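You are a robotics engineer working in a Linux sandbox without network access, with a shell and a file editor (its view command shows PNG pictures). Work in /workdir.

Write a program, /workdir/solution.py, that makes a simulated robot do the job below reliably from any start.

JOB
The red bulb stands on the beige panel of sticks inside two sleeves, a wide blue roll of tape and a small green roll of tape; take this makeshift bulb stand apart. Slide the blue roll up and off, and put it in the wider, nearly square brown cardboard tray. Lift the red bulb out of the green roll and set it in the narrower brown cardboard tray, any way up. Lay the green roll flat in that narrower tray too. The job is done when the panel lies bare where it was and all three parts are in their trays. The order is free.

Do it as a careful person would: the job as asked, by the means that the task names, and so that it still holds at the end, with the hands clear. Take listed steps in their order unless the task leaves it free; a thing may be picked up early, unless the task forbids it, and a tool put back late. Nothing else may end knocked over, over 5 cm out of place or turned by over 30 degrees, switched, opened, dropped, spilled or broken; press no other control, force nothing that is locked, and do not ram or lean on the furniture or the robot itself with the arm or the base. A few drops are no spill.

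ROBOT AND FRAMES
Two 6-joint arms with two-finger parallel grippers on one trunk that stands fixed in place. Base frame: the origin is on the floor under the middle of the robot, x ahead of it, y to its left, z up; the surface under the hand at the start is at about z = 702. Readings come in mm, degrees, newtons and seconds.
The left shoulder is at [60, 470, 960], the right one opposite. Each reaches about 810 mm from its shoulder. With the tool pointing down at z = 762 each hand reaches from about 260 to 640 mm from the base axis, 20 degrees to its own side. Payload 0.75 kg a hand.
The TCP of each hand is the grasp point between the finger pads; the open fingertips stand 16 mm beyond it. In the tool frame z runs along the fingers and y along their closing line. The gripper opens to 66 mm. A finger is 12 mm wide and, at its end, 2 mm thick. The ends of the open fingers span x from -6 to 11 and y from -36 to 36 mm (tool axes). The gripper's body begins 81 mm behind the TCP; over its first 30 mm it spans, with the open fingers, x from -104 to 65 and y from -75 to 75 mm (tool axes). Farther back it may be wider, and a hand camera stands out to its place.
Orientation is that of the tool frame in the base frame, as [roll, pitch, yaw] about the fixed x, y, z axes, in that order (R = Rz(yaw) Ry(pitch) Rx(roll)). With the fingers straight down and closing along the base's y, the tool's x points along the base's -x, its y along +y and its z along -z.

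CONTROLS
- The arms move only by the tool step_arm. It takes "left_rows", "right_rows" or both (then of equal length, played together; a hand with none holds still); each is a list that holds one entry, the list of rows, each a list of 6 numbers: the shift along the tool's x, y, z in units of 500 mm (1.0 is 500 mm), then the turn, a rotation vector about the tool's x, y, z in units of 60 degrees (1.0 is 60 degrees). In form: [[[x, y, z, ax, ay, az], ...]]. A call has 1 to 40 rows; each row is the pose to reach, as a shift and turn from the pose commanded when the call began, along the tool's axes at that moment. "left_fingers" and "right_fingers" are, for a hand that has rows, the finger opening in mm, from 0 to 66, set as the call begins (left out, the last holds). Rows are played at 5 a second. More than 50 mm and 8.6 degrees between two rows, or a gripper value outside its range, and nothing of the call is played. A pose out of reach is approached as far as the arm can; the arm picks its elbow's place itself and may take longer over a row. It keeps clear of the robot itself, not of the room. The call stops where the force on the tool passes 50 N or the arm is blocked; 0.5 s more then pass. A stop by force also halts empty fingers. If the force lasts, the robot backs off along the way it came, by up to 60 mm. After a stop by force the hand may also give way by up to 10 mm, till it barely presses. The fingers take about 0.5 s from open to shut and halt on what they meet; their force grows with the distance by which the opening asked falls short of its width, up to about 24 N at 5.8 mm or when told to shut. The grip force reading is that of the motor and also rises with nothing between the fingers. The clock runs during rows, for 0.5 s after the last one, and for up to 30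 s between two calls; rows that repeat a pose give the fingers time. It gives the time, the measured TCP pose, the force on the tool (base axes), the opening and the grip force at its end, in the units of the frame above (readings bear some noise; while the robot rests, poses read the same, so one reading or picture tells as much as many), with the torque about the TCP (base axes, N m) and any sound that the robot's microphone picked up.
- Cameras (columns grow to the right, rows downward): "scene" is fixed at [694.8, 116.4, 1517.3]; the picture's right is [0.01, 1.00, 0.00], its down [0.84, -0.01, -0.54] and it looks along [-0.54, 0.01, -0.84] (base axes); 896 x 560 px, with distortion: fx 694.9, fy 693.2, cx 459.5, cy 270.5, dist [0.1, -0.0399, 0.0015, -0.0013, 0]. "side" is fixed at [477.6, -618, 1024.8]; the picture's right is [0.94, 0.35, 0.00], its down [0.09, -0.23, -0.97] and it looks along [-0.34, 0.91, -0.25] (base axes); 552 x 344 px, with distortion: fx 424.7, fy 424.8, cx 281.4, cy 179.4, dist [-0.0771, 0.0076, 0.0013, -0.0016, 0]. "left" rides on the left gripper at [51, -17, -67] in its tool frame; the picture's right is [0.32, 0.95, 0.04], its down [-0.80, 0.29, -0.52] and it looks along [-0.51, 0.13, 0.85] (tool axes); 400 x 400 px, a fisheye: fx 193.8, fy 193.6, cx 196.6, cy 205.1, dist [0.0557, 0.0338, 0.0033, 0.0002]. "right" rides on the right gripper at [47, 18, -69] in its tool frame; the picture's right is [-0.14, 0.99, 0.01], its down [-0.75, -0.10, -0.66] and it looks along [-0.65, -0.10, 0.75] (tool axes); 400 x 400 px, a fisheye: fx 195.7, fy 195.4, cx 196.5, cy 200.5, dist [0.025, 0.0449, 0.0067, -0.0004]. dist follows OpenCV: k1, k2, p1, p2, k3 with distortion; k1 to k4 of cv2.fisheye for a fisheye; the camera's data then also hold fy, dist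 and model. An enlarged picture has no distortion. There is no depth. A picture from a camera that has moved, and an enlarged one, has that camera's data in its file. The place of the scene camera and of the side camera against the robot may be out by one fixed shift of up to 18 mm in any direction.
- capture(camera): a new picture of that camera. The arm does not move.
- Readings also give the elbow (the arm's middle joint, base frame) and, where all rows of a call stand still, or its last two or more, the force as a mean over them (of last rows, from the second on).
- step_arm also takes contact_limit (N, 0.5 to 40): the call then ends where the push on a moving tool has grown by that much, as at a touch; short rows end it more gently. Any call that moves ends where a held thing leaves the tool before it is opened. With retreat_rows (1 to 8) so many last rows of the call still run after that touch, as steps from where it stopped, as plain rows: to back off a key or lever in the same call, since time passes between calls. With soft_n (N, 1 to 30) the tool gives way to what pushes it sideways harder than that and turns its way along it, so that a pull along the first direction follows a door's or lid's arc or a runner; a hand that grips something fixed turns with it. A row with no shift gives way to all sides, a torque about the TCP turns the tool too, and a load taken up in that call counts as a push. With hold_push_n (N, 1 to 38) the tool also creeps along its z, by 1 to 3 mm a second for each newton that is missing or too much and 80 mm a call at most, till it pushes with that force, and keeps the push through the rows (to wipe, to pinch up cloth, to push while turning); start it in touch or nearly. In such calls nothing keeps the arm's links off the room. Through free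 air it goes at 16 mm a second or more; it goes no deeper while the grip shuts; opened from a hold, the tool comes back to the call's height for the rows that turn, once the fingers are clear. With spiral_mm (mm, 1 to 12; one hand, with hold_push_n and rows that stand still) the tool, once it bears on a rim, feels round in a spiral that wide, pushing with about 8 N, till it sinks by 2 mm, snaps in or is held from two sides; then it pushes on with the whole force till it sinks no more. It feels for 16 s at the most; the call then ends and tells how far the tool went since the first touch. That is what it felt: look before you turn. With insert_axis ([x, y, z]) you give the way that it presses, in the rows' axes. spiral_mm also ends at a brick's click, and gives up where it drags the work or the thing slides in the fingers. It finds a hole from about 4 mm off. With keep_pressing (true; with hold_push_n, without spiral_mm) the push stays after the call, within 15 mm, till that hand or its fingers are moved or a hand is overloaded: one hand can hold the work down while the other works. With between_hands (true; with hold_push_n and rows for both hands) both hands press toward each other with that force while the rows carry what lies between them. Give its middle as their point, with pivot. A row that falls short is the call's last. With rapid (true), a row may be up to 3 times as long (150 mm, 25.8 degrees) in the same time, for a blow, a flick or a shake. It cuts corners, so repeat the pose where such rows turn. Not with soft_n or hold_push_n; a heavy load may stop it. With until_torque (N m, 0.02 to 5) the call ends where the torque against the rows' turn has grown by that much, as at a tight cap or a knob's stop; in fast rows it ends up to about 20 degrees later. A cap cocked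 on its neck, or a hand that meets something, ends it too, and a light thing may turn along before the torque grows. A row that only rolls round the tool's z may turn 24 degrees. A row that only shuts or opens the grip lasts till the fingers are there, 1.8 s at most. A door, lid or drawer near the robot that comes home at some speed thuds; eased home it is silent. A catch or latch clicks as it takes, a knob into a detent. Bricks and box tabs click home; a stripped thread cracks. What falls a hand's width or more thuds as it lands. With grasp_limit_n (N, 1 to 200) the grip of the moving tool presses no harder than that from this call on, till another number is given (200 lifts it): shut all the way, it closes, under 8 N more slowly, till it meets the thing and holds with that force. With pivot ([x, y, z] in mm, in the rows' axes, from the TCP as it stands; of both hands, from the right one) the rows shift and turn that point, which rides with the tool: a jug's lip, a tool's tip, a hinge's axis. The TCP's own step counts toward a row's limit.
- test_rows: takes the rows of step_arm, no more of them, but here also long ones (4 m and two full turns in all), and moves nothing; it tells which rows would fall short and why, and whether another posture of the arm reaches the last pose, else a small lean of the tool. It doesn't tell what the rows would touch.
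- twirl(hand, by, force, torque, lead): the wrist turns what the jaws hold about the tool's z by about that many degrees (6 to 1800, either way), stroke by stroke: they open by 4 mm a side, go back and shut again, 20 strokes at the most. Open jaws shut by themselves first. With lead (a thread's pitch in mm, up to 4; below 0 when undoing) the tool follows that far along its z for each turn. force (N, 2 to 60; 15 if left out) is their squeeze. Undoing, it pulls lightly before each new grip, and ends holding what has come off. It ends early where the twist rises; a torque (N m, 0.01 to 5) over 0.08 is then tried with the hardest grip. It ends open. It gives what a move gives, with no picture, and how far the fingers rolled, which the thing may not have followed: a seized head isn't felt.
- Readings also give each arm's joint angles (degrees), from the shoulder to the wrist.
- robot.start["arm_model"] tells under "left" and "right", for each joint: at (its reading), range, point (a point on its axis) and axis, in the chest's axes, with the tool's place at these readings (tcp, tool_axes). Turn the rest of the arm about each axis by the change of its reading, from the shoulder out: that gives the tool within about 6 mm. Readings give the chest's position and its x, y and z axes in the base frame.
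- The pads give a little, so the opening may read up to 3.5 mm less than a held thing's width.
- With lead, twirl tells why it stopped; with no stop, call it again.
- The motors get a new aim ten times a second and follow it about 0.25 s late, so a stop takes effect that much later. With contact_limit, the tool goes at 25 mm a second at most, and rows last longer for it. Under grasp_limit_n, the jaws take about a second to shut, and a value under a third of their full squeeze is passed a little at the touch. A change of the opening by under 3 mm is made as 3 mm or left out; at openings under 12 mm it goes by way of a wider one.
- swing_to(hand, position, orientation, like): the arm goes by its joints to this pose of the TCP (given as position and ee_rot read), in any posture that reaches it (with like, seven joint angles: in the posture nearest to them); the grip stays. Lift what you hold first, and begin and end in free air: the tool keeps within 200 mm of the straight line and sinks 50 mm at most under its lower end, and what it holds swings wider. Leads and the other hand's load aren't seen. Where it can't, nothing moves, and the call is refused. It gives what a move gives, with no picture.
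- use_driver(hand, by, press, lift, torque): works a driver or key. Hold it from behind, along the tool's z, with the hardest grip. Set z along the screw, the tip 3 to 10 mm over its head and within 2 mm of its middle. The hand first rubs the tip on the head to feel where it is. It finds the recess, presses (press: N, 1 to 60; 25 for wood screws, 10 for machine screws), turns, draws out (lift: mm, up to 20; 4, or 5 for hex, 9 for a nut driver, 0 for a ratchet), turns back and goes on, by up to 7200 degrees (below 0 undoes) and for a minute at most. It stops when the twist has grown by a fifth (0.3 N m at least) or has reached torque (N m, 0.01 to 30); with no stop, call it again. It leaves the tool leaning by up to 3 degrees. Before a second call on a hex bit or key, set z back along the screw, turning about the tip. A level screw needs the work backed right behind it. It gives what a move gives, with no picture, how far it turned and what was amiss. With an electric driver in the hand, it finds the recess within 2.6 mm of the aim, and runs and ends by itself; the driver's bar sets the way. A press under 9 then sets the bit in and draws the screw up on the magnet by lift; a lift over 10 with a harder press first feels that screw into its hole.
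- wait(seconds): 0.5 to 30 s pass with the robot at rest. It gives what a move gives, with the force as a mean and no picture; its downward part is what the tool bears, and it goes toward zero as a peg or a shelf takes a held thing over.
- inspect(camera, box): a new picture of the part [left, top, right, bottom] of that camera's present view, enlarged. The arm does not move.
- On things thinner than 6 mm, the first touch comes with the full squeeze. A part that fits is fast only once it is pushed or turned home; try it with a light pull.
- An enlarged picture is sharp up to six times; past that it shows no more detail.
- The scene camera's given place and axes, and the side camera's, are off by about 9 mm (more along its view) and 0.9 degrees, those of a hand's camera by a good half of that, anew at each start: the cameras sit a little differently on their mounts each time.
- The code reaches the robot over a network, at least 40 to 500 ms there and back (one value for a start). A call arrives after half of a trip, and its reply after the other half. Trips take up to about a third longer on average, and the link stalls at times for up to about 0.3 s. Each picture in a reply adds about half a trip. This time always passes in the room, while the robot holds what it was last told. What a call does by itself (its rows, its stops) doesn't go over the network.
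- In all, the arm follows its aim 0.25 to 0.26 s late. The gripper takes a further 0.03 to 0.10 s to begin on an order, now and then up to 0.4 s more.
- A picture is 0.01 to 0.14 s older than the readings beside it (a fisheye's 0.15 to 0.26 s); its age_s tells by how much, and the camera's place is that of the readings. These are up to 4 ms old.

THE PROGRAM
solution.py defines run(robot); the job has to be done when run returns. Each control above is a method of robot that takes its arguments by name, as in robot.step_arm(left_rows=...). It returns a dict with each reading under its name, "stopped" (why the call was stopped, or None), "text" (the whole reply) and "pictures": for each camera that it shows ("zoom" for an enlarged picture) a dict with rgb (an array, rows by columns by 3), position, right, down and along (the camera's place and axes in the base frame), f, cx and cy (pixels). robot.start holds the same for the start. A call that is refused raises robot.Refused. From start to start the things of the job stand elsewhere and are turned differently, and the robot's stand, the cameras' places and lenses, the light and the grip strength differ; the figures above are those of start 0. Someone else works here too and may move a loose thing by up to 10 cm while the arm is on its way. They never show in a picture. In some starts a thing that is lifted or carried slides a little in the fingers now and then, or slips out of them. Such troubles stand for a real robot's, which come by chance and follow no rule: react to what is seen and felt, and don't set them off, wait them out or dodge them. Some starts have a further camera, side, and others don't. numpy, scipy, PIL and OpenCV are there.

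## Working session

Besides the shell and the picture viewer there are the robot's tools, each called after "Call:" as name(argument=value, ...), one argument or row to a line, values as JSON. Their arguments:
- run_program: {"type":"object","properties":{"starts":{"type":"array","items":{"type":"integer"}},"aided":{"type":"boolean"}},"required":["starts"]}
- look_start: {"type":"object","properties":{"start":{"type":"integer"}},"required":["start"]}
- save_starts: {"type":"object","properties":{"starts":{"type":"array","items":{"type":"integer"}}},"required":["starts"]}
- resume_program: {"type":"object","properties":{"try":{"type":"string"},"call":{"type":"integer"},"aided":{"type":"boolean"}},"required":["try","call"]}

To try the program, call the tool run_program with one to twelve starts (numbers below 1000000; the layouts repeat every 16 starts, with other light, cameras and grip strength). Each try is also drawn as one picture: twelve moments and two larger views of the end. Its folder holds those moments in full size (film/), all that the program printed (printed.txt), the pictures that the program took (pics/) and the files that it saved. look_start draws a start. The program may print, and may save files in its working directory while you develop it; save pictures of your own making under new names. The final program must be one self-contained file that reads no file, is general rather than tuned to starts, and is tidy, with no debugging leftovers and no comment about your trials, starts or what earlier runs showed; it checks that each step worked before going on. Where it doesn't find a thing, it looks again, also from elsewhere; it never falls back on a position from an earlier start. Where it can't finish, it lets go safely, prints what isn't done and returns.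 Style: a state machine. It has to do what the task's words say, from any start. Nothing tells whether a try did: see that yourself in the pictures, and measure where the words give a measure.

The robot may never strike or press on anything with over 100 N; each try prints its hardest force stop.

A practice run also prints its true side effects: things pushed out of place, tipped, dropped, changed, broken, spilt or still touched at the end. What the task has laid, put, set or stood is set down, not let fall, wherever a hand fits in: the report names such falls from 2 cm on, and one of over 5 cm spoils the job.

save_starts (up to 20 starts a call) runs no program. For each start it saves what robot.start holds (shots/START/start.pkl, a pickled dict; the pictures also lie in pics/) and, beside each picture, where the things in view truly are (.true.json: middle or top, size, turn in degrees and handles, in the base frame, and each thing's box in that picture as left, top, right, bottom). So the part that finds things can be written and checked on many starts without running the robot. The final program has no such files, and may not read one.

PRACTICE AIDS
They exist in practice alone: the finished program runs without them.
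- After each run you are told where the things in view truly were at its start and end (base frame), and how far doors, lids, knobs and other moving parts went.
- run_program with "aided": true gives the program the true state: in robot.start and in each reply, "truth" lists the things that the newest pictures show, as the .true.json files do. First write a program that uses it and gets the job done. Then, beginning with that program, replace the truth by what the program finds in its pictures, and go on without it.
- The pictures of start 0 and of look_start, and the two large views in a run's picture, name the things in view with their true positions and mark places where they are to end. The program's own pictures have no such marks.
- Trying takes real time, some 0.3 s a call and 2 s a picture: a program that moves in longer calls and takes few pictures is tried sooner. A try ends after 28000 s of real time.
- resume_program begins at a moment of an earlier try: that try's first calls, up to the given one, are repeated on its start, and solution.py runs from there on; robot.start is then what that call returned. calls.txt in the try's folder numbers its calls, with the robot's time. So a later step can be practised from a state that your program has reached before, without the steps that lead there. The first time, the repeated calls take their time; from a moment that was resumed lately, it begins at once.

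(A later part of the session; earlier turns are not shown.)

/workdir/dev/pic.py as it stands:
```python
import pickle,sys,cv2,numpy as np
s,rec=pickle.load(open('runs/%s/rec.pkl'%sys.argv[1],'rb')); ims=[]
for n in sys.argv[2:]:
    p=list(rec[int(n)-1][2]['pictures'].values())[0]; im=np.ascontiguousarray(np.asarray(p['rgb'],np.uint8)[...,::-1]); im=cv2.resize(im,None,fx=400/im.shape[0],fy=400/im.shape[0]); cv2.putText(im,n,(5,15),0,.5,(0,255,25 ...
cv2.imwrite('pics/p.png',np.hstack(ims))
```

Call:
run_program(
  starts=[16,17,18,19,20,21,22,23],
  aided=true,
)

```text
start 16: the program ran to its end; ended at 279 s after 138 calls; force stops 0; side effects: none; picture: runs/015_start16/film.png
truly, at the start (base frame, mm): masking tape middle [362.0, 169.0, 717.0], turned 69.0 degrees; stick tray middle [422.0, -14.0, 709.0], turned -89.0 degrees; red night bulb middle [362.0, 169.0, 738.0], turned -75.0 degrees; bulb tray top [258.0, 7.0, 706.0], turned -98.0 degrees; insulating tape middle [362.0, 169.0, 714.0], turned 165.0 degrees; bulb tray middle [258.0, 7.0, 712.0], turned -98.0 degrees; stick panel middle [362.0, 169.0, 704.0], turned -89.0 degrees; popsicle stick middle [453.0, 416.0, 703.0], turned -32.0 degrees; popsicle stick middle [529.0, -54.0, 703.0], turned 157.0 degrees; popsicle stick middle [540.0, -144.0, 703.0], turned -13.0 degrees; popsicle stick middle [520.0, 442.0, 703.0], turned -6.0 degrees; popsicle stick middle [533.0, -191.0, 703.0], turned -2.0 degrees; popsicle stick middle [563.0, -3.0, 703.0], turned -126.0 degrees; square-ended popsicle stick middle [631.0, 116.0, 728.0], turned 16.0 degrees; popsicle stick middle [481.0, 502.0, 703.0], turned -60.0 degrees; lamp holder middle [631.0, 100.0, 727.0], turned -178.0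 degrees
truly, at the end (base frame, mm): masking tape middle [420.0, -9.0, 718.0], turned 97.0 degrees; stick tray middle [422.0, -14.0, 709.0], turned -89.0 degrees; red night bulb middle [262.0, 43.0, 723.0], turned 56.0 degrees; bulb tray top [254.0, 9.0, 706.0], turned -98.0 degrees; insulating tape middle [254.0, -24.0, 715.0], turned -167.0 degrees; popsicle stick middle [453.0, 416.0, 703.0], turned -32.0 degrees; wooden peg middle [479.0, -429.0, 707.0], turned -77.0 degrees; beige peg jaw middle [486.0, -425.0, 707.0], turned to -0.0 degrees (shut 0.0, open 19.0); popsicle stick middle [481.0, 502.0, 703.0], turned -60.0 degrees; wooden peg middle [521.0, -435.0, 707.0], turned -97.0 degrees; brown peg jaw middle [529.0, -434.0, 707.0], turned to -0.0 degrees (shut 0.0, open 19.0); popsicle stick middle [520.0, 442.0, 703.0], turned -6.0 degrees; popsicle stick middle [511.0, 572.0, 703.0], turned 9.0 degrees; hot glue stick middle [517.0, -273.0, 711.0], turned -90.0 degrees; hot glue stick middle [533.0, -274.0, 711.0], turned -88.0 degrees; paint pot lid middle [564.0, 632.0, 750.0], turned -53.0 degrees
truly, parts that move: beige peg jaw turns from 0 (shut) to 19 (open) degrees: -0 at the start, -0 to -0 on the way, -0 at the end; brown peg jaw turns from 0 (shut) to 19 (open) degrees: -0 at the start, -0 to -0 on the way, -0 at the end; glue gun switch turns from -10 (shut) to 10 (open) degrees: 10 at the start, 10 to 10 on the way, 10 at the end
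Done: the panel lies bare where it was, and all three parts lie in the

start 17: the program ran to its end; ended at 325 s after 154 calls; force stops 0; side effects: none; picture: runs/015_start17/film.png
truly, at the start (base frame, mm): masking tape middle [398.0, 100.0, 744.0], turned 57.0 degrees; stick tray middle [464.0, -84.0, 735.0], turned -86.0 degrees; red night bulb middle [394.0, 106.0, 766.0], turned 166.0 degrees; bulb tray top [292.0, -145.0, 732.0], turned -100.0 degrees; insulating tape middle [394.0, 106.0, 741.0], turned 166.0 degrees; stick panel middle [394.0, 106.0, 730.0], turned -86.0 degrees; bulb tray middle [292.0, -145.0, 739.0], turned -100.0 degrees; popsicle stick middle [522.0, 399.0, 729.0], turned -32.0 degrees; popsicle stick middle [518.0, 425.0, 729.0], turned -21.0 degrees; popsicle stick middle [524.0, -238.0, 729.0], turned 11.0 degrees; popsicle stick middle [557.0, -99.0, 729.0], turned -103.0 degrees; popsicle stick middle [474.0, 478.0, 729.0], turned -45.0 degrees; stick offcut middle [652.0, 369.0, 729.0], turned 171.0 degrees; popsicle stick middle [717.0, 25.0, 729.0], turned 178.0 degrees
truly, at the end (base frame, mm): masking tape middle [465.0, -91.0, 744.0], turned 89.0 degrees; stick tray middle [464.0, -85.0, 735.0], turned -86.0 degrees; red night bulb middle [282.0, -186.0, 751.0], turned 120.0 degrees; bulb tray top [291.0, -146.0, 732.0], turned -100.0 degrees; insulating tape middle [293.0, -114.0, 741.0], turned -110.0 degrees; popsicle stick middle [474.0, 478.0, 729.0], turned -45.0 degrees; popsicle stick middle [518.0, 425.0, 729.0], turned -21.0 degrees; popsicle stick middle [522.0, 399.0, 729.0], turned -32.0 degrees; wooden peg middle [541.0, -517.0, 734.0], turned -74.0 degrees; popsicle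 stick middle [538.0, 520.0, 729.0], turned 15.0 degrees; beige peg jaw middle [549.0, -512.0, 734.0], turned to -0.0 degrees (shut 0.0, open 19.0); hot glue stick middle [575.0, -352.0, 737.0], turned -87.0 degrees; hot glue stick middle [591.0, -352.0, 737.0], turned -85.0 degrees; wooden peg middle [585.0, -522.0, 734.0], turned -94.0 degrees; popsicle stick middle [524.0, -238.0, 729.0], turned 11.0 degrees; paint pot lid middle [600.0, 601.0, 778.0], turned -50.0 degrees
truly, parts that move: beige peg jaw turns from 0 (shut) to 19 (open) degrees: -0 at the start, -0 to -0 on the way, -0 at the end; brown peg jaw turns from 0 (shut) to 19 (open) degrees: -0 at the start, -0 to -0 on the way, -0 at the end
Setback: stopped in row 10 (right hand): the held thing left the tool; | Done: the panel lies bare where it was, and all three parts lie in the

start 18: the program ran to its end; ended at 259 s after 130 calls; force stops 0; side effects: none; picture: runs/015_start18/film.png
truly, at the start (base frame, mm): masking tape middle [524.0, 165.0, 819.0], turned 122.0 degrees; stick tray middle [579.0, -47.0, 811.0], turned -92.0 degrees; red night bulb middle [524.0, 165.0, 843.0], turned 137.0 degrees; bulb tray top [401.0, -38.0, 806.0], turned 117.0 degrees; insulating tape middle [524.0, 165.0, 815.0], turned 55.0 degrees; bulb tray middle [401.0, -38.0, 814.0], turned 117.0 degrees; stick panel middle [524.0, 165.0, 804.0], turned -92.0 degrees; popsicle stick middle [675.0, -182.0, 803.0], turned 24.0 degrees; popsicle stick middle [663.0, -235.0, 803.0], turned 31.0 degrees; popsicle stick middle [660.0, 3.0, 803.0], turned -152.0 degrees; popsicle stick middle [662.0, 407.0, 803.0], turned -32.0 degrees
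truly, at the end (base frame, mm): masking tape middle [576.0, -32.0, 821.0], turned 173.0 degrees; stick tray middle [580.0, -47.0, 811.0], turned -93.0 degrees; red night bulb middle [427.0, -72.0, 826.0], turned 68.0 degrees; bulb tray top [401.0, -38.0, 806.0], turned 117.0 degrees; insulating tape middle [378.0, -5.0, 816.0], turned 61.0 degrees; wooden peg middle [617.0, -521.0, 807.0], turned -80.0 degrees; beige peg jaw middle [625.0, -517.0, 807.0], turned to -0.0 degrees (shut 0.0, open 19.0); stick panel middle [524.0, 165.0, 804.0], turned -92.0 degrees; popsicle stick middle [662.0, 407.0, 803.0], turned -32.0 degrees; hot glue stick middle [670.0, -347.0, 812.0], turned -93.0 degrees; wooden peg middle [664.0, -532.0, 807.0], turned -100.0 degrees; popsicle stick middle [670.0, 478.0, 803.0], turned 23.0 degrees; brown peg jaw middle [673.0, -531.0, 807.0], turned to -0.0 degrees (shut 0.0, open 19.0); hot glue stick middle [688.0, -349.0, 812.0], turned -91.0 degrees; refill tray middle [697.0, -350.0, 810.0], turned -92.0 degrees; hot glue stick middle [706.0, -352.0, 812.0], turned -93.0 degrees
truly, parts that move: beige peg jaw turns from 0 (shut) to 19 (open) degrees: -0 at the start, -0 to -0 on the way, -0 at the end; brown peg jaw turns from 0 (shut) to 19 (open) degrees: -0 at the start, -0 to -0 on the way, -0 at the end; wire stand turns from 0 (shut) to 50 (open) degrees: 0 at the start, 0 to 0 on the way, 0 at the end
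Done: the panel lies bare where it was, and all three parts lie in the

start 19: the program ran to its end; ended at 241 s after 133 calls; force stops 0; side effects: none; picture: runs/015_start19/film.png
truly, at the start (base frame, mm): masking tape middle [402.0, 83.0, 719.0], turned 34.0 degrees; stick tray middle [437.0, -111.0, 712.0], turned -95.0 degrees; red night bulb middle [396.0, 81.0, 740.0], turned -3.0 degrees; bulb tray top [274.0, -151.0, 708.0], turned -179.0 degrees; insulating tape middle [400.0, 78.0, 716.0], turned 113.0 degrees; stick panel middle [400.0, 78.0, 706.0], turned -95.0 degrees; bulb tray middle [274.0, -151.0, 714.0], turned -179.0 degrees; popsicle stick middle [478.0, -283.0, 705.0], turned 58.0 degrees; popsicle stick middle [511.0, -91.0, 705.0], turned -121.0 degrees; popsicle stick middle [549.0, -261.0, 705.0], turned 27.0 degrees; hot glue stick middle [501.0, -379.0, 713.0], turned -96.0 degrees; hot glue stick middle [516.0, -382.0, 713.0], turned -94.0 degrees; popsicle stick middle [578.0, -124.0, 705.0], turned -146.0 degrees; refill tray middle [524.0, -383.0, 711.0], turned -95.0 degrees; hot glue stick middle [532.0, -386.0, 713.0], turned -96.0 degrees; hot glue stick middle [547.0, -384.0, 713.0], turned -94.0 degrees
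truly, at the end (base frame, mm): masking tape middle [440.0, -97.0, 720.0], turned -3.0 degrees; stick tray middle [439.0, -110.0, 711.0], turned -95.0 degrees; red night bulb middle [313.0, -152.0, 726.0], turned 32.0 degrees; bulb tray top [274.0, -151.0, 708.0], turned -179.0 degrees; insulating tape middle [236.0, -157.0, 716.0], turned -113.0 degrees; wooden peg middle [445.0, -529.0, 709.0], turned -83.0 degrees; beige peg jaw middle [452.0, -526.0, 709.0], turned to -0.0 degrees (shut 0.0, open 19.0); hot glue stick middle [501.0, -379.0, 713.0], turned -96.0 degrees; hot glue stick middle [516.0, -382.0, 713.0], turned -94.0 degrees; wooden peg middle [485.0, -541.0, 709.0], turned -103.0 degrees; brown peg jaw middle [493.0, -541.0, 709.0], turned to -0.0 degrees (shut 0.0, open 19.0); hot glue stick middle [532.0, -386.0, 713.0], turned -96.0 degrees; refill tray middle [524.0, -383.0, 711.0], turned -95.0 degrees; popsicle stick middle [522.0, 438.0, 705.0], turned -33.0 degrees; hot glue stick middle [547.0, -384.0, 713.0], turned -94.0 degrees; popsicle stick middle [478.0, -283.0, 705.0], turned 58.0 degrees
truly, parts that move: beige peg jaw turns from 0 (shut) to 19 (open) degrees: -0 at the start, -0 to -0 on the way, -0 at the end; brown peg jaw turns from 0 (shut) to 19 (open) degrees: -0 at the start, -0 to -0 on the way, -0 at the end
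Done: the panel lies bare where it was, and all three parts lie in the

start 20: the program ran to its end; ended at 284 s after 154 calls; force stops 0; side effects: none; picture: runs/015_start20/film.png
truly, at the start (base frame, mm): masking tape middle [494.0, 77.0, 827.0], turned -91.0 degrees; stick tray middle [534.0, -142.0, 817.0], turned -96.0 degrees; red night bulb middle [494.0, 77.0, 852.0], turned -76.0 degrees; bulb tray top [349.0, -146.0, 814.0], turned -111.0 degrees; insulating tape middle [494.0, 77.0, 824.0], turned -90.0 degrees; bulb tray middle [349.0, -146.0, 822.0], turned -111.0 degrees; stick panel middle [494.0, 77.0, 812.0], turned -96.0 degrees; popsicle stick middle [607.0, -359.0, 811.0], turned -4.0 degrees; popsicle stick middle [645.0, -301.0, 811.0], turned 31.0 degrees; hot glue stick middle [603.0, -455.0, 820.0], turned -97.0 degrees; hot glue stick middle [621.0, -459.0, 820.0], turned -95.0 degrees; popsicle stick middle [695.0, -184.0, 811.0], turned 173.0 degrees; popsicle stick middle [653.0, 289.0, 811.0], turned 3.0 degrees; popsicle stick middle [683.0, -108.0, 811.0], turned 164.0 degrees; refill tray middle [631.0, -460.0, 819.0], turned -96.0 degrees; hot glue stick middle [639.0, -463.0, 820.0], turned -97.0 degrees
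truly, at the end (base frame, mm): masking tape middle [537.0, -127.0, 828.0], turned -99.0 degrees; stick tray middle [534.0, -142.0, 817.0], turned -96.0 degrees; red night bulb middle [325.0, -178.0, 852.0], turned -128.0 degrees; bulb tray top [348.0, -145.0, 814.0], turned -111.0 degrees; insulating tape middle [357.0, -106.0, 825.0], turned -81.0 degrees; hot glue stick middle [603.0, -455.0, 820.0], turned -97.0 degrees; wooden peg middle [536.0, -628.0, 815.0], turned -84.0 degrees; beige peg jaw middle [544.0, -624.0, 815.0], turned to -0.0 degrees (shut 0.0, open 19.0); hot glue stick middle [621.0, -459.0, 820.0], turned -95.0 degrees; popsicle stick middle [607.0, -359.0, 811.0], turned -4.0 degrees; bulb tray middle [348.0, -145.0, 822.0], turned -111.0 degrees; refill tray middle [631.0, -460.0, 819.0], turned -96.0 degrees; hot glue stick middle [639.0, -463.0, 820.0], turned -97.0 degrees; hot glue stick middle [657.0, -460.0, 820.0], turned -95.0 degrees; wooden peg middle [582.0, -642.0, 815.0], turned -104.0 degrees; brown peg jaw middle [592.0, -642.0, 815.0], turned to -0.0 degrees (shut 0.0, open 19.0)
truly, parts that move: beige peg jaw turns from 0 (shut) to 19 (open) degrees: -0 at the start, -0 to -0 on the way, -0 at the end; brown peg jaw turns from 0 (shut) to 19 (open) degrees: -0 at the start, -0 to -0 on the way, -0 at the end
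Done: the panel lies bare where it was, and all three parts lie in the

start 21: the program ran to its end; ended at 289 s after 145 calls; force stops 0; side effects: none; picture: runs/015_start21/film.png
truly, at the start (base frame, mm): masking tape middle [425.0, 162.0, 733.0], turned 52.0 degrees; stick tray middle [486.0, -27.0, 724.0], turned -89.0 degrees; red night bulb middle [425.0, 162.0, 754.0], turned -168.0 degrees; bulb tray top [295.0, -78.0, 721.0], turned -83.0 degrees; insulating tape middle [425.0, 162.0, 729.0], turned -134.0 degrees; stick panel middle [425.0, 162.0, 719.0], turned -89.0 degrees; bulb tray middle [295.0, -78.0, 728.0], turned -83.0 degrees; popsicle stick middle [536.0, -184.0, 718.0], turned 65.0 degrees; popsicle stick middle [601.0, 388.0, 718.0], turned -57.0 degrees; popsicle stick middle [608.0, -17.0, 718.0], turned -164.0 degrees; stick offcut middle [646.0, 402.0, 719.0], turned -72.0 degrees; popsicle stick middle [691.0, 80.0, 718.0], turned 170.0 degrees; hot glue stick middle [582.0, -294.0, 726.0], turned -90.0 degrees; square-ended popsicle stick middle [738.0, 174.0, 744.0], turned 12.0 degrees; lamp holder middle [736.0, 158.0, 744.0], turned 178.0 degrees; popsicle stick middle [630.0, -56.0, 718.0], turned 162.0 degrees
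truly, at the end (base frame, mm): masking tape middle [487.0, -13.0, 733.0], turned 132.0 degrees; stick tray middle [486.0, -27.0, 724.0], turned -89.0 degrees; red night bulb middle [299.0, -118.0, 740.0], turned 86.0 degrees; bulb tray top [296.0, -79.0, 721.0], turned -83.0 degrees; insulating tape middle [281.0, -41.0, 730.0], turned -163.0 degrees; wooden peg middle [542.0, -454.0, 722.0], turned -77.0 degrees; beige peg jaw middle [550.0, -450.0, 722.0], turned to -0.0 degrees (shut 0.0, open 19.0); popsicle stick middle [520.0, 538.0, 718.0], turned -42.0 degrees; wooden peg middle [585.0, -461.0, 722.0], turned -97.0 degrees; brown peg jaw middle [593.0, -460.0, 722.0], turned to -0.0 degrees (shut 0.0, open 19.0); hot glue stick middle [582.0, -294.0, 726.0], turned -90.0 degrees; popsicle stick middle [601.0, 388.0, 718.0], turned -57.0 degrees; hot glue stick middle [598.0, -295.0, 726.0], turned -88.0 degrees; stick panel middle [426.0, 162.0, 719.0], turned -89.0 degrees; popsicle stick middle [613.0, 480.0, 718.0], turned 37.0 degrees; refill tray middle [607.0, -295.0, 725.0], turned -89.0 degrees
truly, parts that move: beige peg jaw turns from 0 (shut) to 19 (open) degrees: -0 at the start, -0 to -0 on the way, -0 at the end; brown peg jaw turns from 0 (shut) to 19 (open) degrees: -0 at the start, -0 to -0 on the way, -0 at the end; wire stand turns from 0 (shut) to 50 (open) degrees: 0 at the start, 0 to 0 on the way, 0 at the end; glue gun trigger turns from 0 (shut) to 20 (open) degrees: -0 at the start, -0 to -0 on the way, -0 at the end
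Done: the panel lies bare where it was, and all three parts lie in the

start 22: the program ran to its end; ended at 231 s after 130 calls; force stops 0; side effects: none; picture: runs/015_start22/film.png
truly, at the start (base frame, mm): masking tape middle [423.0, 130.0, 742.0], turned -94.0 degrees; stick tray middle [492.0, -59.0, 734.0], turned -87.0 degrees; red night bulb middle [423.0, 130.0, 764.0], turned 124.0 degrees; bulb tray top [315.0, -74.0, 731.0], turned 72.0 degrees; insulating tape middle [423.0, 130.0, 740.0], turned 158.0 degrees; bulb tray middle [315.0, -74.0, 737.0], turned 72.0 degrees; stick panel middle [423.0, 130.0, 729.0], turned -87.0 degrees; popsicle stick middle [543.0, -196.0, 728.0], turned 1.0 degrees; popsicle stick middle [556.0, -222.0, 728.0], turned -13.0 degrees; popsicle stick middle [600.0, -104.0, 728.0], turned 163.0 degrees; hot glue stick middle [599.0, -326.0, 736.0], turned -88.0 degrees; hot glue stick middle [616.0, -327.0, 736.0], turned -86.0 degrees; popsicle stick middle [588.0, 357.0, 728.0], turned 2.0 degrees; popsicle stick middle [670.0, -22.0, 728.0], turned 155.0 degrees; refill tray middle [624.0, -327.0, 734.0], turned -87.0 degrees; popsicle stick middle [562.0, 390.0, 728.0], turned -21.0 degrees
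truly, at the end (base frame, mm): masking tape middle [492.0, -45.0, 744.0], turned -14.0 degrees; stick tray middle [492.0, -59.0, 734.0], turned -87.0 degrees; red night bulb middle [300.0, -116.0, 749.0], turned 30.0 degrees; bulb tray top [317.0, -79.0, 731.0], turned 72.0 degrees; insulating tape middle [329.0, -48.0, 740.0], turned -160.0 degrees; popsicle stick middle [503.0, 455.0, 728.0], turned 45.0 degrees; wooden peg middle [564.0, -490.0, 732.0], turned -75.0 degrees; popsicle stick middle [562.0, 390.0, 728.0], turned -21.0 degrees; beige peg jaw middle [572.0, -485.0, 732.0], turned to -0.0 degrees (shut 0.0, open 19.0); popsicle stick middle [550.0, 534.0, 728.0], turned 24.0 degrees; popsicle stick middle [511.0, 611.0, 728.0], turned 2.0 degrees; popsicle stick middle [588.0, 357.0, 728.0], turned 2.0 degrees; wooden peg middle [608.0, -496.0, 732.0], turned -95.0 degrees; hot glue stick middle [599.0, -326.0, 736.0], turned -88.0 degrees; brown peg jaw middle [617.0, -494.0, 732.0], turned to -0.0 degrees (shut 0.0, open 19.0); hot glue stick middle [616.0, -327.0, 736.0], turned -86.0 degrees
truly, parts that move: beige peg jaw turns from 0 (shut) to 19 (open) degrees: -0 at the start, -0 to -0 on the way, -0 at the end; brown peg jaw turns from 0 (shut) to 19 (open) degrees: -0 at the start, -0 to -0 on the way, -0 at the end; wire stand turns from 0 (shut) to 50 (open) degrees: 0 at the start, 0 to 0 on the way, 0 at the end; glue gun trigger turns from 0 (shut) to 20 (open) degrees: -0 at the start, -0 to -0 on the way, -0 at the end
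Done: the panel lies bare where it was, and all three parts lie in the

start 23: the program ran to its end; ended at 236 s after 135 calls; force stops 0; side effects: none; picture: runs/015_start23/film.png
truly, at the start (base frame, mm): masking tape middle [472.0, 148.0, 810.0], turned -174.0 degrees; stick tray middle [539.0, -70.0, 800.0], turned -90.0 degrees; red night bulb middle [477.0, 139.0, 834.0], turned -163.0 degrees; bulb tray top [355.0, -113.0, 797.0], turned 101.0 degrees; insulating tape middle [477.0, 139.0, 806.0], turned 16.0 degrees; bulb tray middle [355.0, -113.0, 804.0], turned 101.0 degrees; stick panel middle [477.0, 139.0, 795.0], turned -90.0 degrees; popsicle stick middle [648.0, -227.0, 794.0], turned -24.0 degrees; popsicle stick middle [655.0, 400.0, 794.0], turned 31.0 degrees; popsicle stick middle [673.0, -16.0, 794.0], turned 178.0 degrees; popsicle stick middle [695.0, -58.0, 794.0], turned 156.0 degrees; popsicle stick middle [677.0, -272.0, 794.0], turned -1.0 degrees; hot glue stick middle [637.0, -366.0, 803.0], turned -91.0 degrees
truly, at the end (base frame, mm): masking tape middle [535.0, -47.0, 810.0], turned 122.0 degrees; stick tray middle [539.0, -70.0, 800.0], turned -90.0 degrees; red night bulb middle [373.0, -152.0, 817.0], turned -77.0 degrees; bulb tray top [356.0, -115.0, 797.0], turned 101.0 degrees; insulating tape middle [355.0, -76.0, 806.0], turned 93.0 degrees; wooden peg middle [589.0, -541.0, 798.0], turned -78.0 degrees; beige peg jaw middle [597.0, -537.0, 798.0], turned to -0.0 degrees (shut 0.0, open 19.0); popsicle stick middle [621.0, 534.0, 794.0], turned 22.0 degrees; hot glue stick middle [637.0, -366.0, 803.0], turned -91.0 degrees; bulb tray middle [356.0, -115.0, 804.0], turned 101.0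 degrees; popsicle stick middle [655.0, 400.0, 794.0], turned 31.0 degrees; hot glue stick middle [655.0, -368.0, 803.0], turned -89.0 degrees; wooden peg middle [636.0, -551.0, 798.0], turned -98.0 degrees; stick panel middle [477.0, 139.0, 795.0], turned -90.0 degrees; popsicle stick middle [660.0, 499.0, 794.0], turned -4.0 degrees; brown peg jaw middle [644.0, -549.0, 798.0], turned to -0.0 degrees (shut 0.0, open 19.0)
truly, parts that move: beige peg jaw turns from 0 (shut) to 19 (open) degrees: -0 at the start, -0 to -0 on the way, -0 at the end; brown peg jaw turns from 0 (shut) to 19 (open) degrees: -0 at the start, -0 to -0 on the way, -0 at the end; wire stand turns from 0 (shut) to 50 (open) degrees: 0 at the start, 0 to 0 on the way, 0 at the end
Setback: the red bulb is not under the hand | Done: the panel lies bare where it was, and all three parts lie in the
```

```bash
cd /workdir && python3 dev/ev.py 015; grep -n -B14 -A40 'Setback' runs/015_start17/log.txt | cut -c1-220
```

```text
015_start16 138 blue(-5,-1) z4 t1 green(32,4) z4 t0 bulb(-34,3) z-11 t76 panel [4. 6. 0.] 48:set_down:narrow[-3  3  0] 82:grasp:panel[4 6 0]
015_start17 154 blue(6,0) z4 t0 green(-31,-3) z4 t0 bulb(40,-1) z-14 t77 panel [-3.  3.  0.] 129:grasp:panel[-3  3  0]
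015_start18 130 blue(-14,-4) z4 t1 green(39,5) z4 t0 bulb(-42,-7) z-14 t76 panel [0. 0. 0.] 
015_start19 133 blue(-13,0) z4 t1 green(38,5) z4 t0 bulb(-38,1) z-7 t76 panel [-1. -2.  0.] 
015_start20 154 blue(-15,1) z4 t0 green(-39,-5) z4 t0 bulb(39,-9) z4 t0 panel [-2.  1.  0.] 
015_start21 145 blue(-13,1) z3 t0 green(-39,-10) z3 t0 bulb(39,-1) z-15 t76 panel [1. 0. 0.] 
015_start22 130 blue(-13,0) z4 t1 green(33,-1) z4 t0 bulb(-40,4) z-13 t76 panel [ 4. -1.  0.] 73:grasp:panel[ 4 -2  0]
015_start23 135 blue(-23,-3) z4 t0 green(38,-6) z4 t0 bulb(-39,-9) z-11 t76 panel [0. 0. 0.] 
74-    go 55 h 49.0 err [-0.6  0.6 -0.2] F [0.2, 1.6, 4.7] gap 28.0
75-  see 56 right bl 0.8 e[ 2.9 -4.5  1.6] t0/0 gr 0.6 e[ 2.8 -5.2  1.6] t0/0
76-    go 57 h 40.5 err [-0.5  0.4  1.2] F [2.2, 5.1, 3.9] gap 28.0
77-    go 58 h 32.0 err [-1.2 -0.2 -1.3] F [2.7, 7.2, 3.4] gap 28.0
78-    go 59 h 24.8 err [-0.3 -0.1 -0.7] F [-13.6, -20.7, 5.4] gap 28.0
79-    fingers [  0 200] 17.8 20.9
80-# lift call 60 cpu 9
81-    go 61 h 35.5 err [-1.2 -1.9 -5.9] F [14.7, 25.1, -10.2] gap 17.8
82-    go 62 h 61.5 err [-0.9  0.2 -1.9] F [12.0, 19.9, -8.4] gap 17.8
83-  see 63 right gr 0.6 e[ 1.9 -3.6  1.7] t0/0
84-  held 0.8 e[ 2.4 -4.4  1.9] t1/0 grip [  0.1 -45.5  21.8] -> [ -1.1 -45.2  19.2] tilt 1
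85-# carry call 63 cpu 9
86-   STOP 64
87-   !! 64 {'stopped in row 10 (right hand)': 'the held thing left the tool; the commanded pose is now the measured one'}
88:Setback: stopped in row 10 (right hand): the held thing left the tool; the commanded pose is now the measured one
89-# recover call 64 cpu 9
90-    fingers [11.] 10.8 0.0
91-    go 67 h 74.0 err [-1.4  1.1 -3. ] F [6.3, 7.4, -6.8] gap 10.8
92-    go 68 h 76.0 err [ 0.4  0.7 -0.1] F [13.4, 16.0, -5.7] gap 10.8
93-# search call 68 cpu 9
94-  see 69 scene bl 0.6 e[  3.9 -20.4   4.4] t7/7 re 0.8 e[ 1.4 -4.4  3.2] t78/77 wi 0.9 e[ 2.6 -6.4  2. ] t0/0 na 1.0 e[ 1.1 -4.5  1.6] t0/0
95-    fingers [66.] 65.5 0.1
96-    travel 71 [441.7 -91.7 890.1] [3. 0.] err [-0.2 -1.7 -1.6] q [  45.   42.   59.   -1.   79. -139.]
97-  see 72 right bl 0.9 e[ 5.  -8.2  0.5] t6/7 re 0.8 e[ 1.8 -4.   3.6] t78/77 gr 0.9 e[ 2.7 -4.7  2.3] t0/0 wi 0.9 e[ 2.7 -6.1  2.6] t0/0 na 0.8 e[ 1.4 -3.9  2.1] t0/0
98-    travel 73 [414.3   9.4 890.6] [11.3  7.5] err [-0.6  1.7  1. ] q [  56.   57.   31.   -6.   87. -136.]
99-  see 74 right bl 1.0 e[ 3.9 -6.2 -2.2] t6/7 gr 1.0 e[ 4.  -5.6 -2.1] t1/0 wi 1.0 e[ 3.6 -6.6  1.8] t0/0
100-# choose call 74 cpu 10
101-  route blue roll (0.21, 'right', array([102.,  10.,   1.]), False)
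102-# approach call 74 cpu 10
103-    travel 76 [388.1  -2.2 819.9] [102.  10.] err [-1.  -0.1 -1. ] q [ 53.  50.  59.   8.  65. 127.]
104-    fingers [66.] 65.5 0.1
105-  see 78 right bl 0.9 e[ 3.8 -5.5  0.4] t7/7 re 0.8 e[ 2.2 -4.4  3.1] t78/77 gr 0.7 e[ 4.  -5.4 -0.6] t1/0 wi 0.7 e[ 3.  -6.7  1.9] t0/0 na 0.5 e[ 1.8 -4.   1.4] t0/0
106-# grasp call 78 cpu 11
107-    go 79 h 71.9 err [ 0.2 -2.  -0.2] F [-12.2, -17.0, 3.3] gap 65.5
108-  see 80 right bl 0.9 e[ 3.8 -5.4  0.8] t7/7 gr 0.6 e[ 4.1 -5.3 -0.1] t1/0 wi 0.7 e[ 3.  -6.7  1.9] t0/0 na 0.5 e[ 1.8 -4.1  1.4] t0/0
109-    fingers [28.] 28.3 0.0
110-    go 82 h 56.3 err [ 0.8 -0.8 -1.5] F [-12.5, -17.6, 3.9] gap 28.3
111-    go 83 h 56.3 err [1.  0.4 0.6] F [12.6, 15.0, -7.8] gap 28.3
112-  see 84 right bl 0.8 e[ 3.7 -5.4  0.8] t7/7 gr 0.5 e[ 3.7 -5.3  0. ] t1/0 wi 0.6 e[ 3.2 -6.5  1.9] t0/0
113-    go 85 h 47.9 err [1.3 0.6 2.1] F [4.1, 4.0, 4.4] gap 28.3
114-    go 86 h 39.4 err [ 1.6  0.6 -0.3] F [3.7, 4.5, 4.7] gap 28.3
115-    go 87 h 32.1 err [ 0.1 -1.5  0.6] F [3.6, 4.6, 4.7] gap 28.3
116-    fingers [  0 200] 15.7 20.5
117-# lift call 88 cpu 11
118-    go 89 h 44.0 err [ 1.4  0.9 -1.5] F [11.8, 16.3, -9.5] gap 15.7
119-    go 90 h 70.0 err [-0.8 -1.3 -2.6] F [15.6, 21.9, -9.2] gap 15.7
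120-  see 91 right gr 0.5 e[ 3.8 -5.2  0. ] t1/0
121-  held 0.7 e[ 4.2 -5.7  1.3] t8/8 grip [ 0.1 45.6 22.5] -> [-3.9 45.4 20.6] tilt 8
122-# carry call 91 cpu 11
123-    travel 92 [ 438.9 -132.7  793.6] [137.9  17. ] err [ 0.2 -0.3 -2. ] q [36. 46. 73. 18. 66. 69.]
124-  target False [ 438.9 -132.7  753.6] [137.9  17. ]
125-# set_down call 92 cpu 11
126-  see 93 right re 0.4 e[ 0.4 -4.7  3.4] t78/77 wi 0.3 e[ 3.  -5.3  2.1] t0/0 na 0.5 e[ 2.3 -3.7  1.6] t0/0
127-  held 0.8 e[ 3.1 -5.7  2.4] t1/1 grip [-3.9 45.4 20.6] -> [-4.1 44.8 20.1] tilt 1
128-    go 94 h 42.3 err [-2.4 -1.6 -2.2] F [-15.7, -11.2, 4.6] gap 15.7
```

```bash
cd /workdir && grep -n -B16 -A25 'Setback' runs/015_start23/log.txt | cut -c1-220; grep -n -m1 -A30 '# carry' runs/015_start20/log.txt | cut -c1-220
```

```text
16-    travel 15 [474.3 163.9 936. ] [271.4   0. ] err [ 0.9 -0.1 -0.8] q [ -37.   34.   64.    1.   81. -127.]
17-  see 16 left bl 1.0 e[-2.4 -0.8 -7.9] t0/0 re 1.0 e[-2.4 -0.7 -7.6] t0/0 gr 0.4 e[-2.9  1.8 -9.2] t0/0 wi 0.9 e[-2.7 -1.1 -7.7] t0/0 na 0.8 e[-3.9 -1.5 -8.2] t0/0
18-  see 16 left bl 1.0 e[-3.1  0.2 -4.1] t0/0 re 1.0 e[-3.1  0.3 -3.9] t0/0 gr 0.3 e[-5.2  1.8 -5.5] t0/0 wi 0.4 e[-3.6  0.3 -4. ] t0/0
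19-  see 16 left bl 1.0 e[-3.1  0.2 -3.4] t0/0 re 1.0 e[-3.2  0.3 -3.3] t0/0
20-# choose call 16 cpu 4
21-  route red bulb (1.89, 'left', array([-180.,  -30.,    1.]), False)
22-# approach call 16 cpu 5
23-    travel 17 [473.7 139.3 911.2] [-180.  -30.] err [-0.8  0.3 -1.9] q [-47.  25.  90.  30.  46. -63.]
24-    fingers [66.] 65.9 0.1
25-  see 19 left bl 0.9 e[-3.8  0.5 -3.3] t0/0 re 1.0 e[-3.9  0.7 -3.2] t0/0 gr 0.5 e[-3.9  1.2 -3.9] t0/0 wi 0.3 e[-4.3  0.7 -2.9] t0/0
26-# grasp call 19 cpu 5
27-    go 20 h 91.9 err [0.3 0.1 0. ] F [0.7, -2.7, 7.2] gap 65.9
28-  see 21 left bl 0.8 e[-3.9  0.2 -3.3] t0/0 re 0.9 e[-4.   0.6 -3.2] t0/0 gr 0.6 e[-3.9  0.9 -3.8] t0/0 wi 0.5 e[-4.4  0.8 -3. ] t0/0
29-    fingers [66.] 65.9 0.0
30-    go 23 h 75.8 err [ 0.3 -0.3 -0.5] F [3.1, -2.0, 5.8] gap 65.9
31-  see 24 left bl 0.8 e[-4.   0.4 -2.8] t0/0 gr 0.6 e[-3.9  1.  -3.3] t0/0
32:Setback: the red bulb is not under the hand
33-# recover call 24 cpu 5
34-    fingers [66.] 65.9 0.0
35-    go 27 h 86.9 err [-1.7 -0.  -1.4] F [-0.5, 0.4, -10.0] gap 65.9
36-    go 28 h 88.9 err [-0.6 -1.1 -0.6] F [-0.8, -1.0, -10.5] gap 65.9
37-# search call 28 cpu 5
38-  see 29 scene bl 0.9 e[-3.9  0.1 -2.7] t0/0 re 1.0 e[-3.4  0.3 -2.7] t0/0 gr 0.4 e[-3.4  1.  -3.2] t0/0 wi 1.0 e[-4.5  0.8 -2.4] t0/0 na 1.0 e[-4.7  0.5 -2.8] t0/0
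39-    fingers [66.] 65.9 0.1
40-    travel 31 [326.2 -28.9 950. ] [155.5   0. ] err [0.4 0.7 1.7] q [-62.  49.  33.   1.  96. -37.]
41-  see 32 left bl 0.6 e[-3.8  0.1 -2.6] t0/0 re 0.7 e[-3.4  0.9 -2.5] t0/0 gr 0.4 e[-3.4  1.4 -3. ] t0/0 wi 1.0 e[-4.6  0.8 -2.3] t0/0 na 0.9 e[-4.7  0.9 -2.7] t0/0
42-    travel 33 [498.6 139.2 950.1] [178.4   0. ] err [-0.9  0.5  1.2] q [-37.  42.  46.   0.  90. -35.]
43-  see 34 left bl 1.0 e[-3.   0.5 -2.4] t0/0 re 1.0 e[-2.9  0.6 -2.2] t0/0 gr 0.4 e[-4.3  1.1 -2.8] t0/0 wi 0.5 e[-4.2  0.9 -2.1] t0/0
44-# choose call 34 cpu 6
45-  route red bulb (1.86, 'left', array([-150.,  -30.,    1.]), False)
46-# approach call 34 cpu 7
47-    travel 35 [473.9 139.5 912.2] [-150.  -30.] err [-0.2  0.2 -0.5] q [-50.  33.  75.  32.  68. -90.]
48-    fingers [66.] 65.9 0.0
49-  see 37 left bl 0.9 e[-3.3  0.2 -2.2] t0/0 re 1.0 e[-3.3  0.3 -2.1] t0/0 gr 0.6 e[-3.5  1.1 -2.6] t0/0
50-# grasp call 37 cpu 7
51-    go 38 h 91.8 err [-0.2  0.1 -0.3] F [3.1, -2.3, 5.1] gap 65.9
52-  see 39 left bl 0.8 e[-3.3  0.3 -2. ] t0/0 re 1.0 e[-3.5  0.5 -1.9] t0/0 gr 0.6 e[-3.3  1.1 -2.4] t0/0
53-    fingers [66.] 65.9 0.1
54-    go 41 h 75.8 err [ 0.  -0.6  0.1] F [3.1, -2.7, 5.6] gap 65.9
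55-  see 42 left bl 0.8 e[-3.4  0.1 -1.8] t0/0 re 1.0 e[-3.6  0.6 -1.8] t0/0 gr 0.6 e[-3.4  1.1 -2.3] t0/0
56-    go 43 h 70.8 err [-0.5 -0.2 -0.2] F [-2.0, 1.7, 4.4] gap 65.9
57-    go 44 h 65.9 err [-0.8  0.   0.1] F [2.1, -4.1, 5.5] gap 65.9
41:# carry call 32 cpu 6
42-    travel 33 [ 309.3 -191.7  867.5] [-53.7  40. ] err [ 1.   0.1 -2.4] q [-71.  59.  39.  17.  43. 159.]
43-  target False [ 309.3 -191.7  827.5] [-53.7  40. ]
44-# set_down call 33 cpu 6
45-  see 34 left na 0.6 e[-16.7 -11.9 -14.2] t1/0
46-  held 1.0 e[ -5.9 -14.9  -1.1] t83/6 grip [3.9 3.3 6.5] -> [4.5 1.3 4. ] tilt 83
47-    go 35 h 58.8 err [ 0.5  0.6 -1.1] F [-12.1, 36.0, -0.6] gap 44.3
48-  see 36 left na 0.6 e[-16.4 -11.8 -14.1] t1/0
49-  held 0.9 e[ -5.1 -13.8  -1.9] t78/1 grip [4.5 1.3 4. ] -> [5.3 0.8 3.1] tilt 78
50-    go 37 h 42.7 err [ 2.6 -2.9 13.9] F [-0.5, 4.3, 9.1] gap 43.9
51-    go 38 h 31.8 err [ 3.5 -2.4 13.1] F [-6.0, 25.3, 7.0] gap 40.7
52-    go 39 h 26.3 err [ 3.  -2.2  9.4] F [2.9, -3.0, 9.8] gap 38.3
53-# release call 39 cpu 6
54-    fingers [49.3] 49.3 0.1
55-    go 41 h 36.2 err [-1.5  0.6 -5.3] F [6.8, -20.6, -7.8] gap 49.3
56-    go 42 h 79.2 err [-0.2  0.5 -6.6] F [-1.7, 4.1, -9.7] gap 49.3
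57-# check call 42 cpu 6
58-    fingers [66.] 66.1 0.1
59-  see 44 left re 1.0 e[ -4.5 -14.7  -3.2] t78/0 na 0.8 e[-11.9  -1.8 -14.1] t1/0
60-    travel 45 [ 284.6 -127.9  921.2] [-29.4  25. ] err [-0.9  0.  -3.9] q [-74.  53.  35.  18.  74. 138.]
61-  see 46 left re 1.0 e[ -3.7 -14.7  -2.1] t78/0 na 1.0 e[-11.3  -1.7 -13.3] t1/0
62-# choose call 46 cpu 7
63-  route red bulb (0.13, 'right', array([126.,   0.,   1.]), False)
64-# train call 47 cpu 9
65-    fingers [66.] 66.1 0.0
66-    travel 49 [ 302.4 -169.6  987.1] [-72.1   0. ] err [-0.4 -0.3 -2.6] q [ 51.   7.  96.  -0.  77. -56.]
67-    travel 51 [ 332.2 -181.7  927.1] [-152.1    0. ] err [-0.2  0.4 -1.5] q [ 47.  12. 101.   0.  68.  18.]
68-    travel 53 [ 313.5 -218.1  947.1] [-262.1    0. ] err [0.1 0.5 1.9] q [ 45.   3. 108.  -0.  69. 127.]
69-  see 54 right re 1.0 e[  2.5 -11.2   3.3] t72/0 wi 1.0 e[-3.5 -1.9 -5.4] t1/0 na 1.0 e[-5.4 -0.2 -6.6] t1/0
70-  see 54 right bl 0.3 e[-3.3  0.6 -2.4] t1/0 re 1.0 e[  3.3 -11.1   5.5] t78/0 wi 1.0 e[-3.2 -1.9 -4.7] t1/0 na 0.9 e[-5.1  0.2 -5.7] t0/0
71-  see 54 right re 1.0 e[  3.2 -10.9   5.5] t78/0 na 0.6 e[-5.1  0.2 -5.7] t0/0
```

```bash
cd /workdir && sed -n 1,42p runs/015_start20/log.txt | cut -c1-220; sed -n 71,110p runs/015_start20/log.txt | cut -c1-220; python3 dev/pic.py 015_start20 24 32 34 36 44 46
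```

```text
# survey call 0 cpu 0
    travel 3 [ 430.  230. 1020.] [160.   0.] err [ 2.2 -0.9 -1.3] q [-33.  17.  75.   0.  88. -13.]
    travel 5 [ 410.   90. 1020.] [215.   0.] err [-0.5  0.4 -1.9] q [-47.  35.  47.   0.  99. -82.]
    travel 7 [ 320.   20. 1020.] [110.   0.] err [-0.3 -0.7 -0.7] q [-60.  36.  44.   0. 100.  10.]
  see 9 scene bl 1.0 e[ 3.2  4.7 10.6] t0/0 re 1.0 e[3.2 4.4 9.9] t0/0 gr 0.7 e[ 3.7  5.2 10.7] t0/0 wi 1.0 e[ 2.8  6.2 10.5] t0/0 na 1.0 e[4.2 7.6 9.8] t0/0
  see 9 left bl 0.4 e[-21.   21.4   0.6] t0/0
  see 9 left bl 0.8 e[ -9.4  18.6 -30.9] t4/0 re 0.7 e[-0.9 10.2 -1.3] t120/0 gr 0.6 e[-13.   16.3 -23.9] t0/0
  see 9 left bl 0.9 e[ -6.4   2.7 -19.9] t2/0 re 1.0 e[ 2.6 -3.   5.9] t120/0 gr 0.7 e[ -9.5   1.7 -17.2] t0/0 wi 1.0 e[ -4.3  -5.8 -18.2] t1/0 na 0.8 e[-12.3  -8.9 -18. ] t0/0
  see 9 scene bl 1.0 e[ -9.8   1.2 -12.9] t1/0 re 1.0 e[ 2.  -3.5  9.5] t120/0 gr 0.7 e[-10.1   1.  -13.7] t0/0 wi 1.0 e[ -4.6  -7.9 -14.8] t1/0 na 1.0 e[-12.8  -9.6 -14.8] t0/0
# choose call 9 cpu 2
  route red bulb (2.19, 'left', array([162.,  -5.,   1.]), False)
# train call 9 cpu 3
    fingers [66.] 66.1 0.1
    travel 11 [445.4  83.6 985.2] [77.2  0. ] err [ 0.2  0.3 -1.3] q [-43.  44.  37.  -0.  98.  65.]
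    travel 13 [485.   88.1 925.2] [157.2   0. ] err [-0.  -0.5  1. ] q [-40.  52.  33.  -0.  94. -12.]
    travel 15 [485.2 102.3 945.2] [267.2   0. ] err [-0.6 -0.8 -1.2] q [ -39.   48.   36.   -0.   95. -121.]
  see 16 left bl 1.0 e[-15.6 -12.7 -11.5] t1/0 re 1.0 e[ -1.9 -18.    0.4] t78/0 wi 0.9 e[-10.2 -21.9 -14.1] t1/0 na 0.8 e[-19.1 -24.9 -13.9] t0/0
  see 16 left bl 1.0 e[-13.4 -12.8 -13.1] t1/0 re 1.0 e[  0.1 -18.1  -1.6] t78/0
  see 16 left bl 1.0 e[-12.7 -11.3 -11.9] t1/0 re 1.0 e[  0.8 -13.8  -1.5] t72/0
# choose call 16 cpu 4
  route red bulb (1.59, 'left', array([354.,  35.,  -1.]), False)
# approach call 16 cpu 5
    travel 18 [475.   65.3 918. ] [354.  35.] err [ 0.7 -0.   1.2] q [-51.  32.  77.  32.  50. 124.]
    fingers [66.] 66.1 0.1
  see 20 left bl 1.0 e[-12.6  -9.5 -11.3] t1/0 re 1.0 e[  1.6 -11.7   0.1] t78/0 wi 0.8 e[ -8.7 -17.3 -14.3] t1/0 na 0.5 e[-15.3 -19.3 -14.2] t1/0
# grasp call 20 cpu 5
    go 21 h 92.5 err [ 0.9 -0.4  0.4] F [2.8, -4.9, 5.9] gap 66.1
  see 22 left bl 0.9 e[-12.7  -8.8 -11. ] t1/0 re 0.9 e[  2.  -11.4  -0.4] t78/0 wi 0.9 e[ -9.  -15.6 -13.8] t1/0 na 0.5 e[-14.7 -18.2 -13.8] t0/0
    fingers [66.] 66.1 0.1
    go 24 h 75.4 err [ 0.1  0.6 -0.1] F [3.0, -2.9, 6.3] gap 66.1
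  see 25 left bl 0.8 e[-12.5  -8.4 -10.6] t1/0 re 0.9 e[  2.1 -11.6  -0.7] t78/0 wi 0.9 e[ -9.  -14.7 -13.4] t1/0
    go 26 h 69.9 err [-0.1  0.6 -1.1] F [1.0, 0.2, 6.7] gap 66.1
    go 27 h 65.0 err [-0.7 -0.  -0.7] F [3.4, -3.8, 5.3] gap 66.1
    go 28 h 60.8 err [ 0.1 -0.   0.2] F [2.3, -4.2, 5.4] gap 66.1
    fingers [ 0 14] 44.3 11.8
# lift call 29 cpu 6
    go 30 h 71.8 err [-2.3  0.2 -2.3] F [-0.6, 0.3, -8.9] gap 44.3
    go 31 h 97.8 err [ 0.3  1.5 -1.8] F [-0.8, 1.5, -8.8] gap 44.3
  see 32 left bl 0.6 e[-11.8  -9.2 -10.7] t1/0 wi 1.0 e[ -9.1 -14.5 -13.4] t1/0
  held 1.0 e[  2.5 -14.   -1.4] t78/1 grip [3.1 0.  6.1] -> [3.9 3.3 6.5] tilt 78
# carry call 32 cpu 6
    travel 33 [ 309.3 -191.7  867.5] [-53.7  40. ] err [ 1.   0.1 -2.4] q [-71.  59.  39.  17.  43. 159.]
  see 54 right re 1.0 e[  3.2 -10.9   5.5] t78/0 na 0.6 e[-5.1  0.2 -5.7] t0/0
# choose call 54 cpu 10
  route red bulb (0.14, 'right', array([126.,   0.,   1.]), False)
# approach call 54 cpu 12
    travel 55 [ 319.  -192.4  926.5] [126.   0.] err [-1.1 -0.7 -3.1] q [ 48.  10. 103.  -4.  68.  96.]
    fingers [66.] 66.1 0.2
  see 57 right re 1.0 e[  3.3 -11.    5.9] t78/0 na 0.7 e[-5.   0.4 -5.4] t0/0
# grasp call 57 cpu 12
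    go 58 h 91.6 err [-0.2  0.6 -1. ] F [2.3, 2.5, 6.8] gap 66.1
  see 59 right re 1.0 e[  3.5 -10.9   5.8] t78/0 na 0.5 e[-4.7  0.6 -5.6] t0/0
    fingers [66.] 66.1 0.1
    go 61 h 75.6 err [-0.1  0.3 -1.5] F [1.5, 2.4, 7.0] gap 66.1
    go 62 h 75.6 err [-0.1 -0.1 -0.8] F [7.1, 8.8, -7.2] gap 66.1
  see 63 right re 1.0 e[  3.6 -10.9   6. ] t78/0 na 0.5 e[-4.5  0.5 -5.4] t0/0
    go 64 h 70.7 err [ 0.7 -0.2  0.1] F [0.4, 2.4, 5.9] gap 66.1
    go 65 h 65.8 err [-0.3  0.2 -1.7] F [3.3, 2.0, 6.5] gap 66.1
    go 66 h 61.6 err [ 0.3 -0.8 -1.4] F [0.9, 3.2, 6.9] gap 66.1
    fingers [ 0 14] 43.7 12.1
# lift call 67 cpu 13
    go 68 h 70.6 err [-0.7 -0.6  0.5] F [-1.4, -1.2, -10.3] gap 43.7
    go 69 h 96.6 err [ 0.7 -0.   0.9] F [-1.0, -2.0, -10.4] gap 43.7
  see 70 right na 0.5 e[-4.5  0.5 -5.4] t0/0
  held 1.0 e[  4.5 -11.5   6.2] t78/0 grip [4.1 0.  4.5] -> [ 4.4 -0.1  2.9] tilt 78
# carry call 70 cpu 13
    travel 71 [ 321.8 -182.9  875.6] [126.2   0. ] err [-1.2 -0.1 -1.9] q [ 49.  16. 105.  -4.  60.  96.]
  target False [ 321.8 -182.9  835.6] [126.2   0. ]
# set_down call 71 cpu 13
  see 72 right na 0.4 e[-4.5  0.5 -5.4] t0/0
  held 1.0 e[  4.2 -10.7   5.9] t78/0 grip [ 4.4 -0.1  2.9] -> [4.3 0.3 2.9] tilt 78
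    go 73 h 59.8 err [ 0.4  0.4 -0.5] F [1.2, 1.9, 5.3] gap 43.7
  see 74 right na 0.5 e[-4.5  0.5 -5.3] t0/0
  held 1.0 e[  4.2 -11.    5.8] t78/0 grip [4.3 0.3 2.9] -> [ 4.7 -0.1  2.7] tilt 78
    go 75 h 44.6 err [0.6 1.7 3.9] F [3.3, 3.6, 14.3] gap 40.7
    go 76 h 34.2 err [1.5 2.1 3.2] F [1.1, 1.9, 13.0] gap 38.0
    go 77 h 28.7 err [1.4 2.  3.4] F [3.1, 5.5, 14.1] gap 36.7
# release call 77 cpu 13
    fingers [47.7] 47.7 0.1
    go 79 h 37.6 err [-1.1 -0.4 -0.5] F [-0.8, -1.7, -10.0] gap 47.7
    go 80 h 80.6 err [-0.2  0.  -0.1] F [-0.9, -0.5, -10.4] gap 47.7
# check call 80 cpu 13Traceback (most recent call last):
  File "/workdir/dev/pic.py", line 4, in <module>
    p=list(rec[int(n)-1][2]['pictures'].values())[0]; im=np.ascontiguousarray(np.asarray(p['rgb'],np.uint8)[...,::-1]); im=cv2.resize(im,None,fx=400/im.shape[0],fy=400/im.shape[0]); cv2.putText(im,n,(5,15),0,.5,(0,255,255)); ims.append(im)
      ~~~~~~~~~~~~~~~~~~~~~~~~~~~~~~~~~~~~~~~~~~~^^^
IndexError: list index out of range
```

View /workdir/pics/p.png

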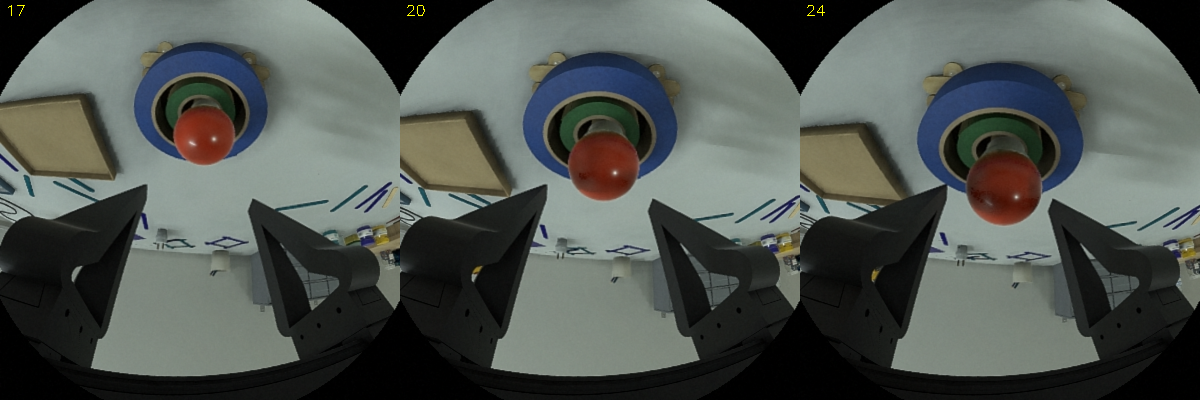

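```bash
cd /workdir && python3 dev/pic.py 015_start20 4 6 8 16 25 32 34 46; ls dev
```

```text
an1.py
an2.py
an3.py
an4.py
base0.py
build.sh
ed.py
ev.py
fr.py
fr2.py
fr3.py
fr4.py
fr5.py
fr6.py
hook.py
kin0.py
pic.py
t1.py
t2.py
t3.py
vis0.py
```

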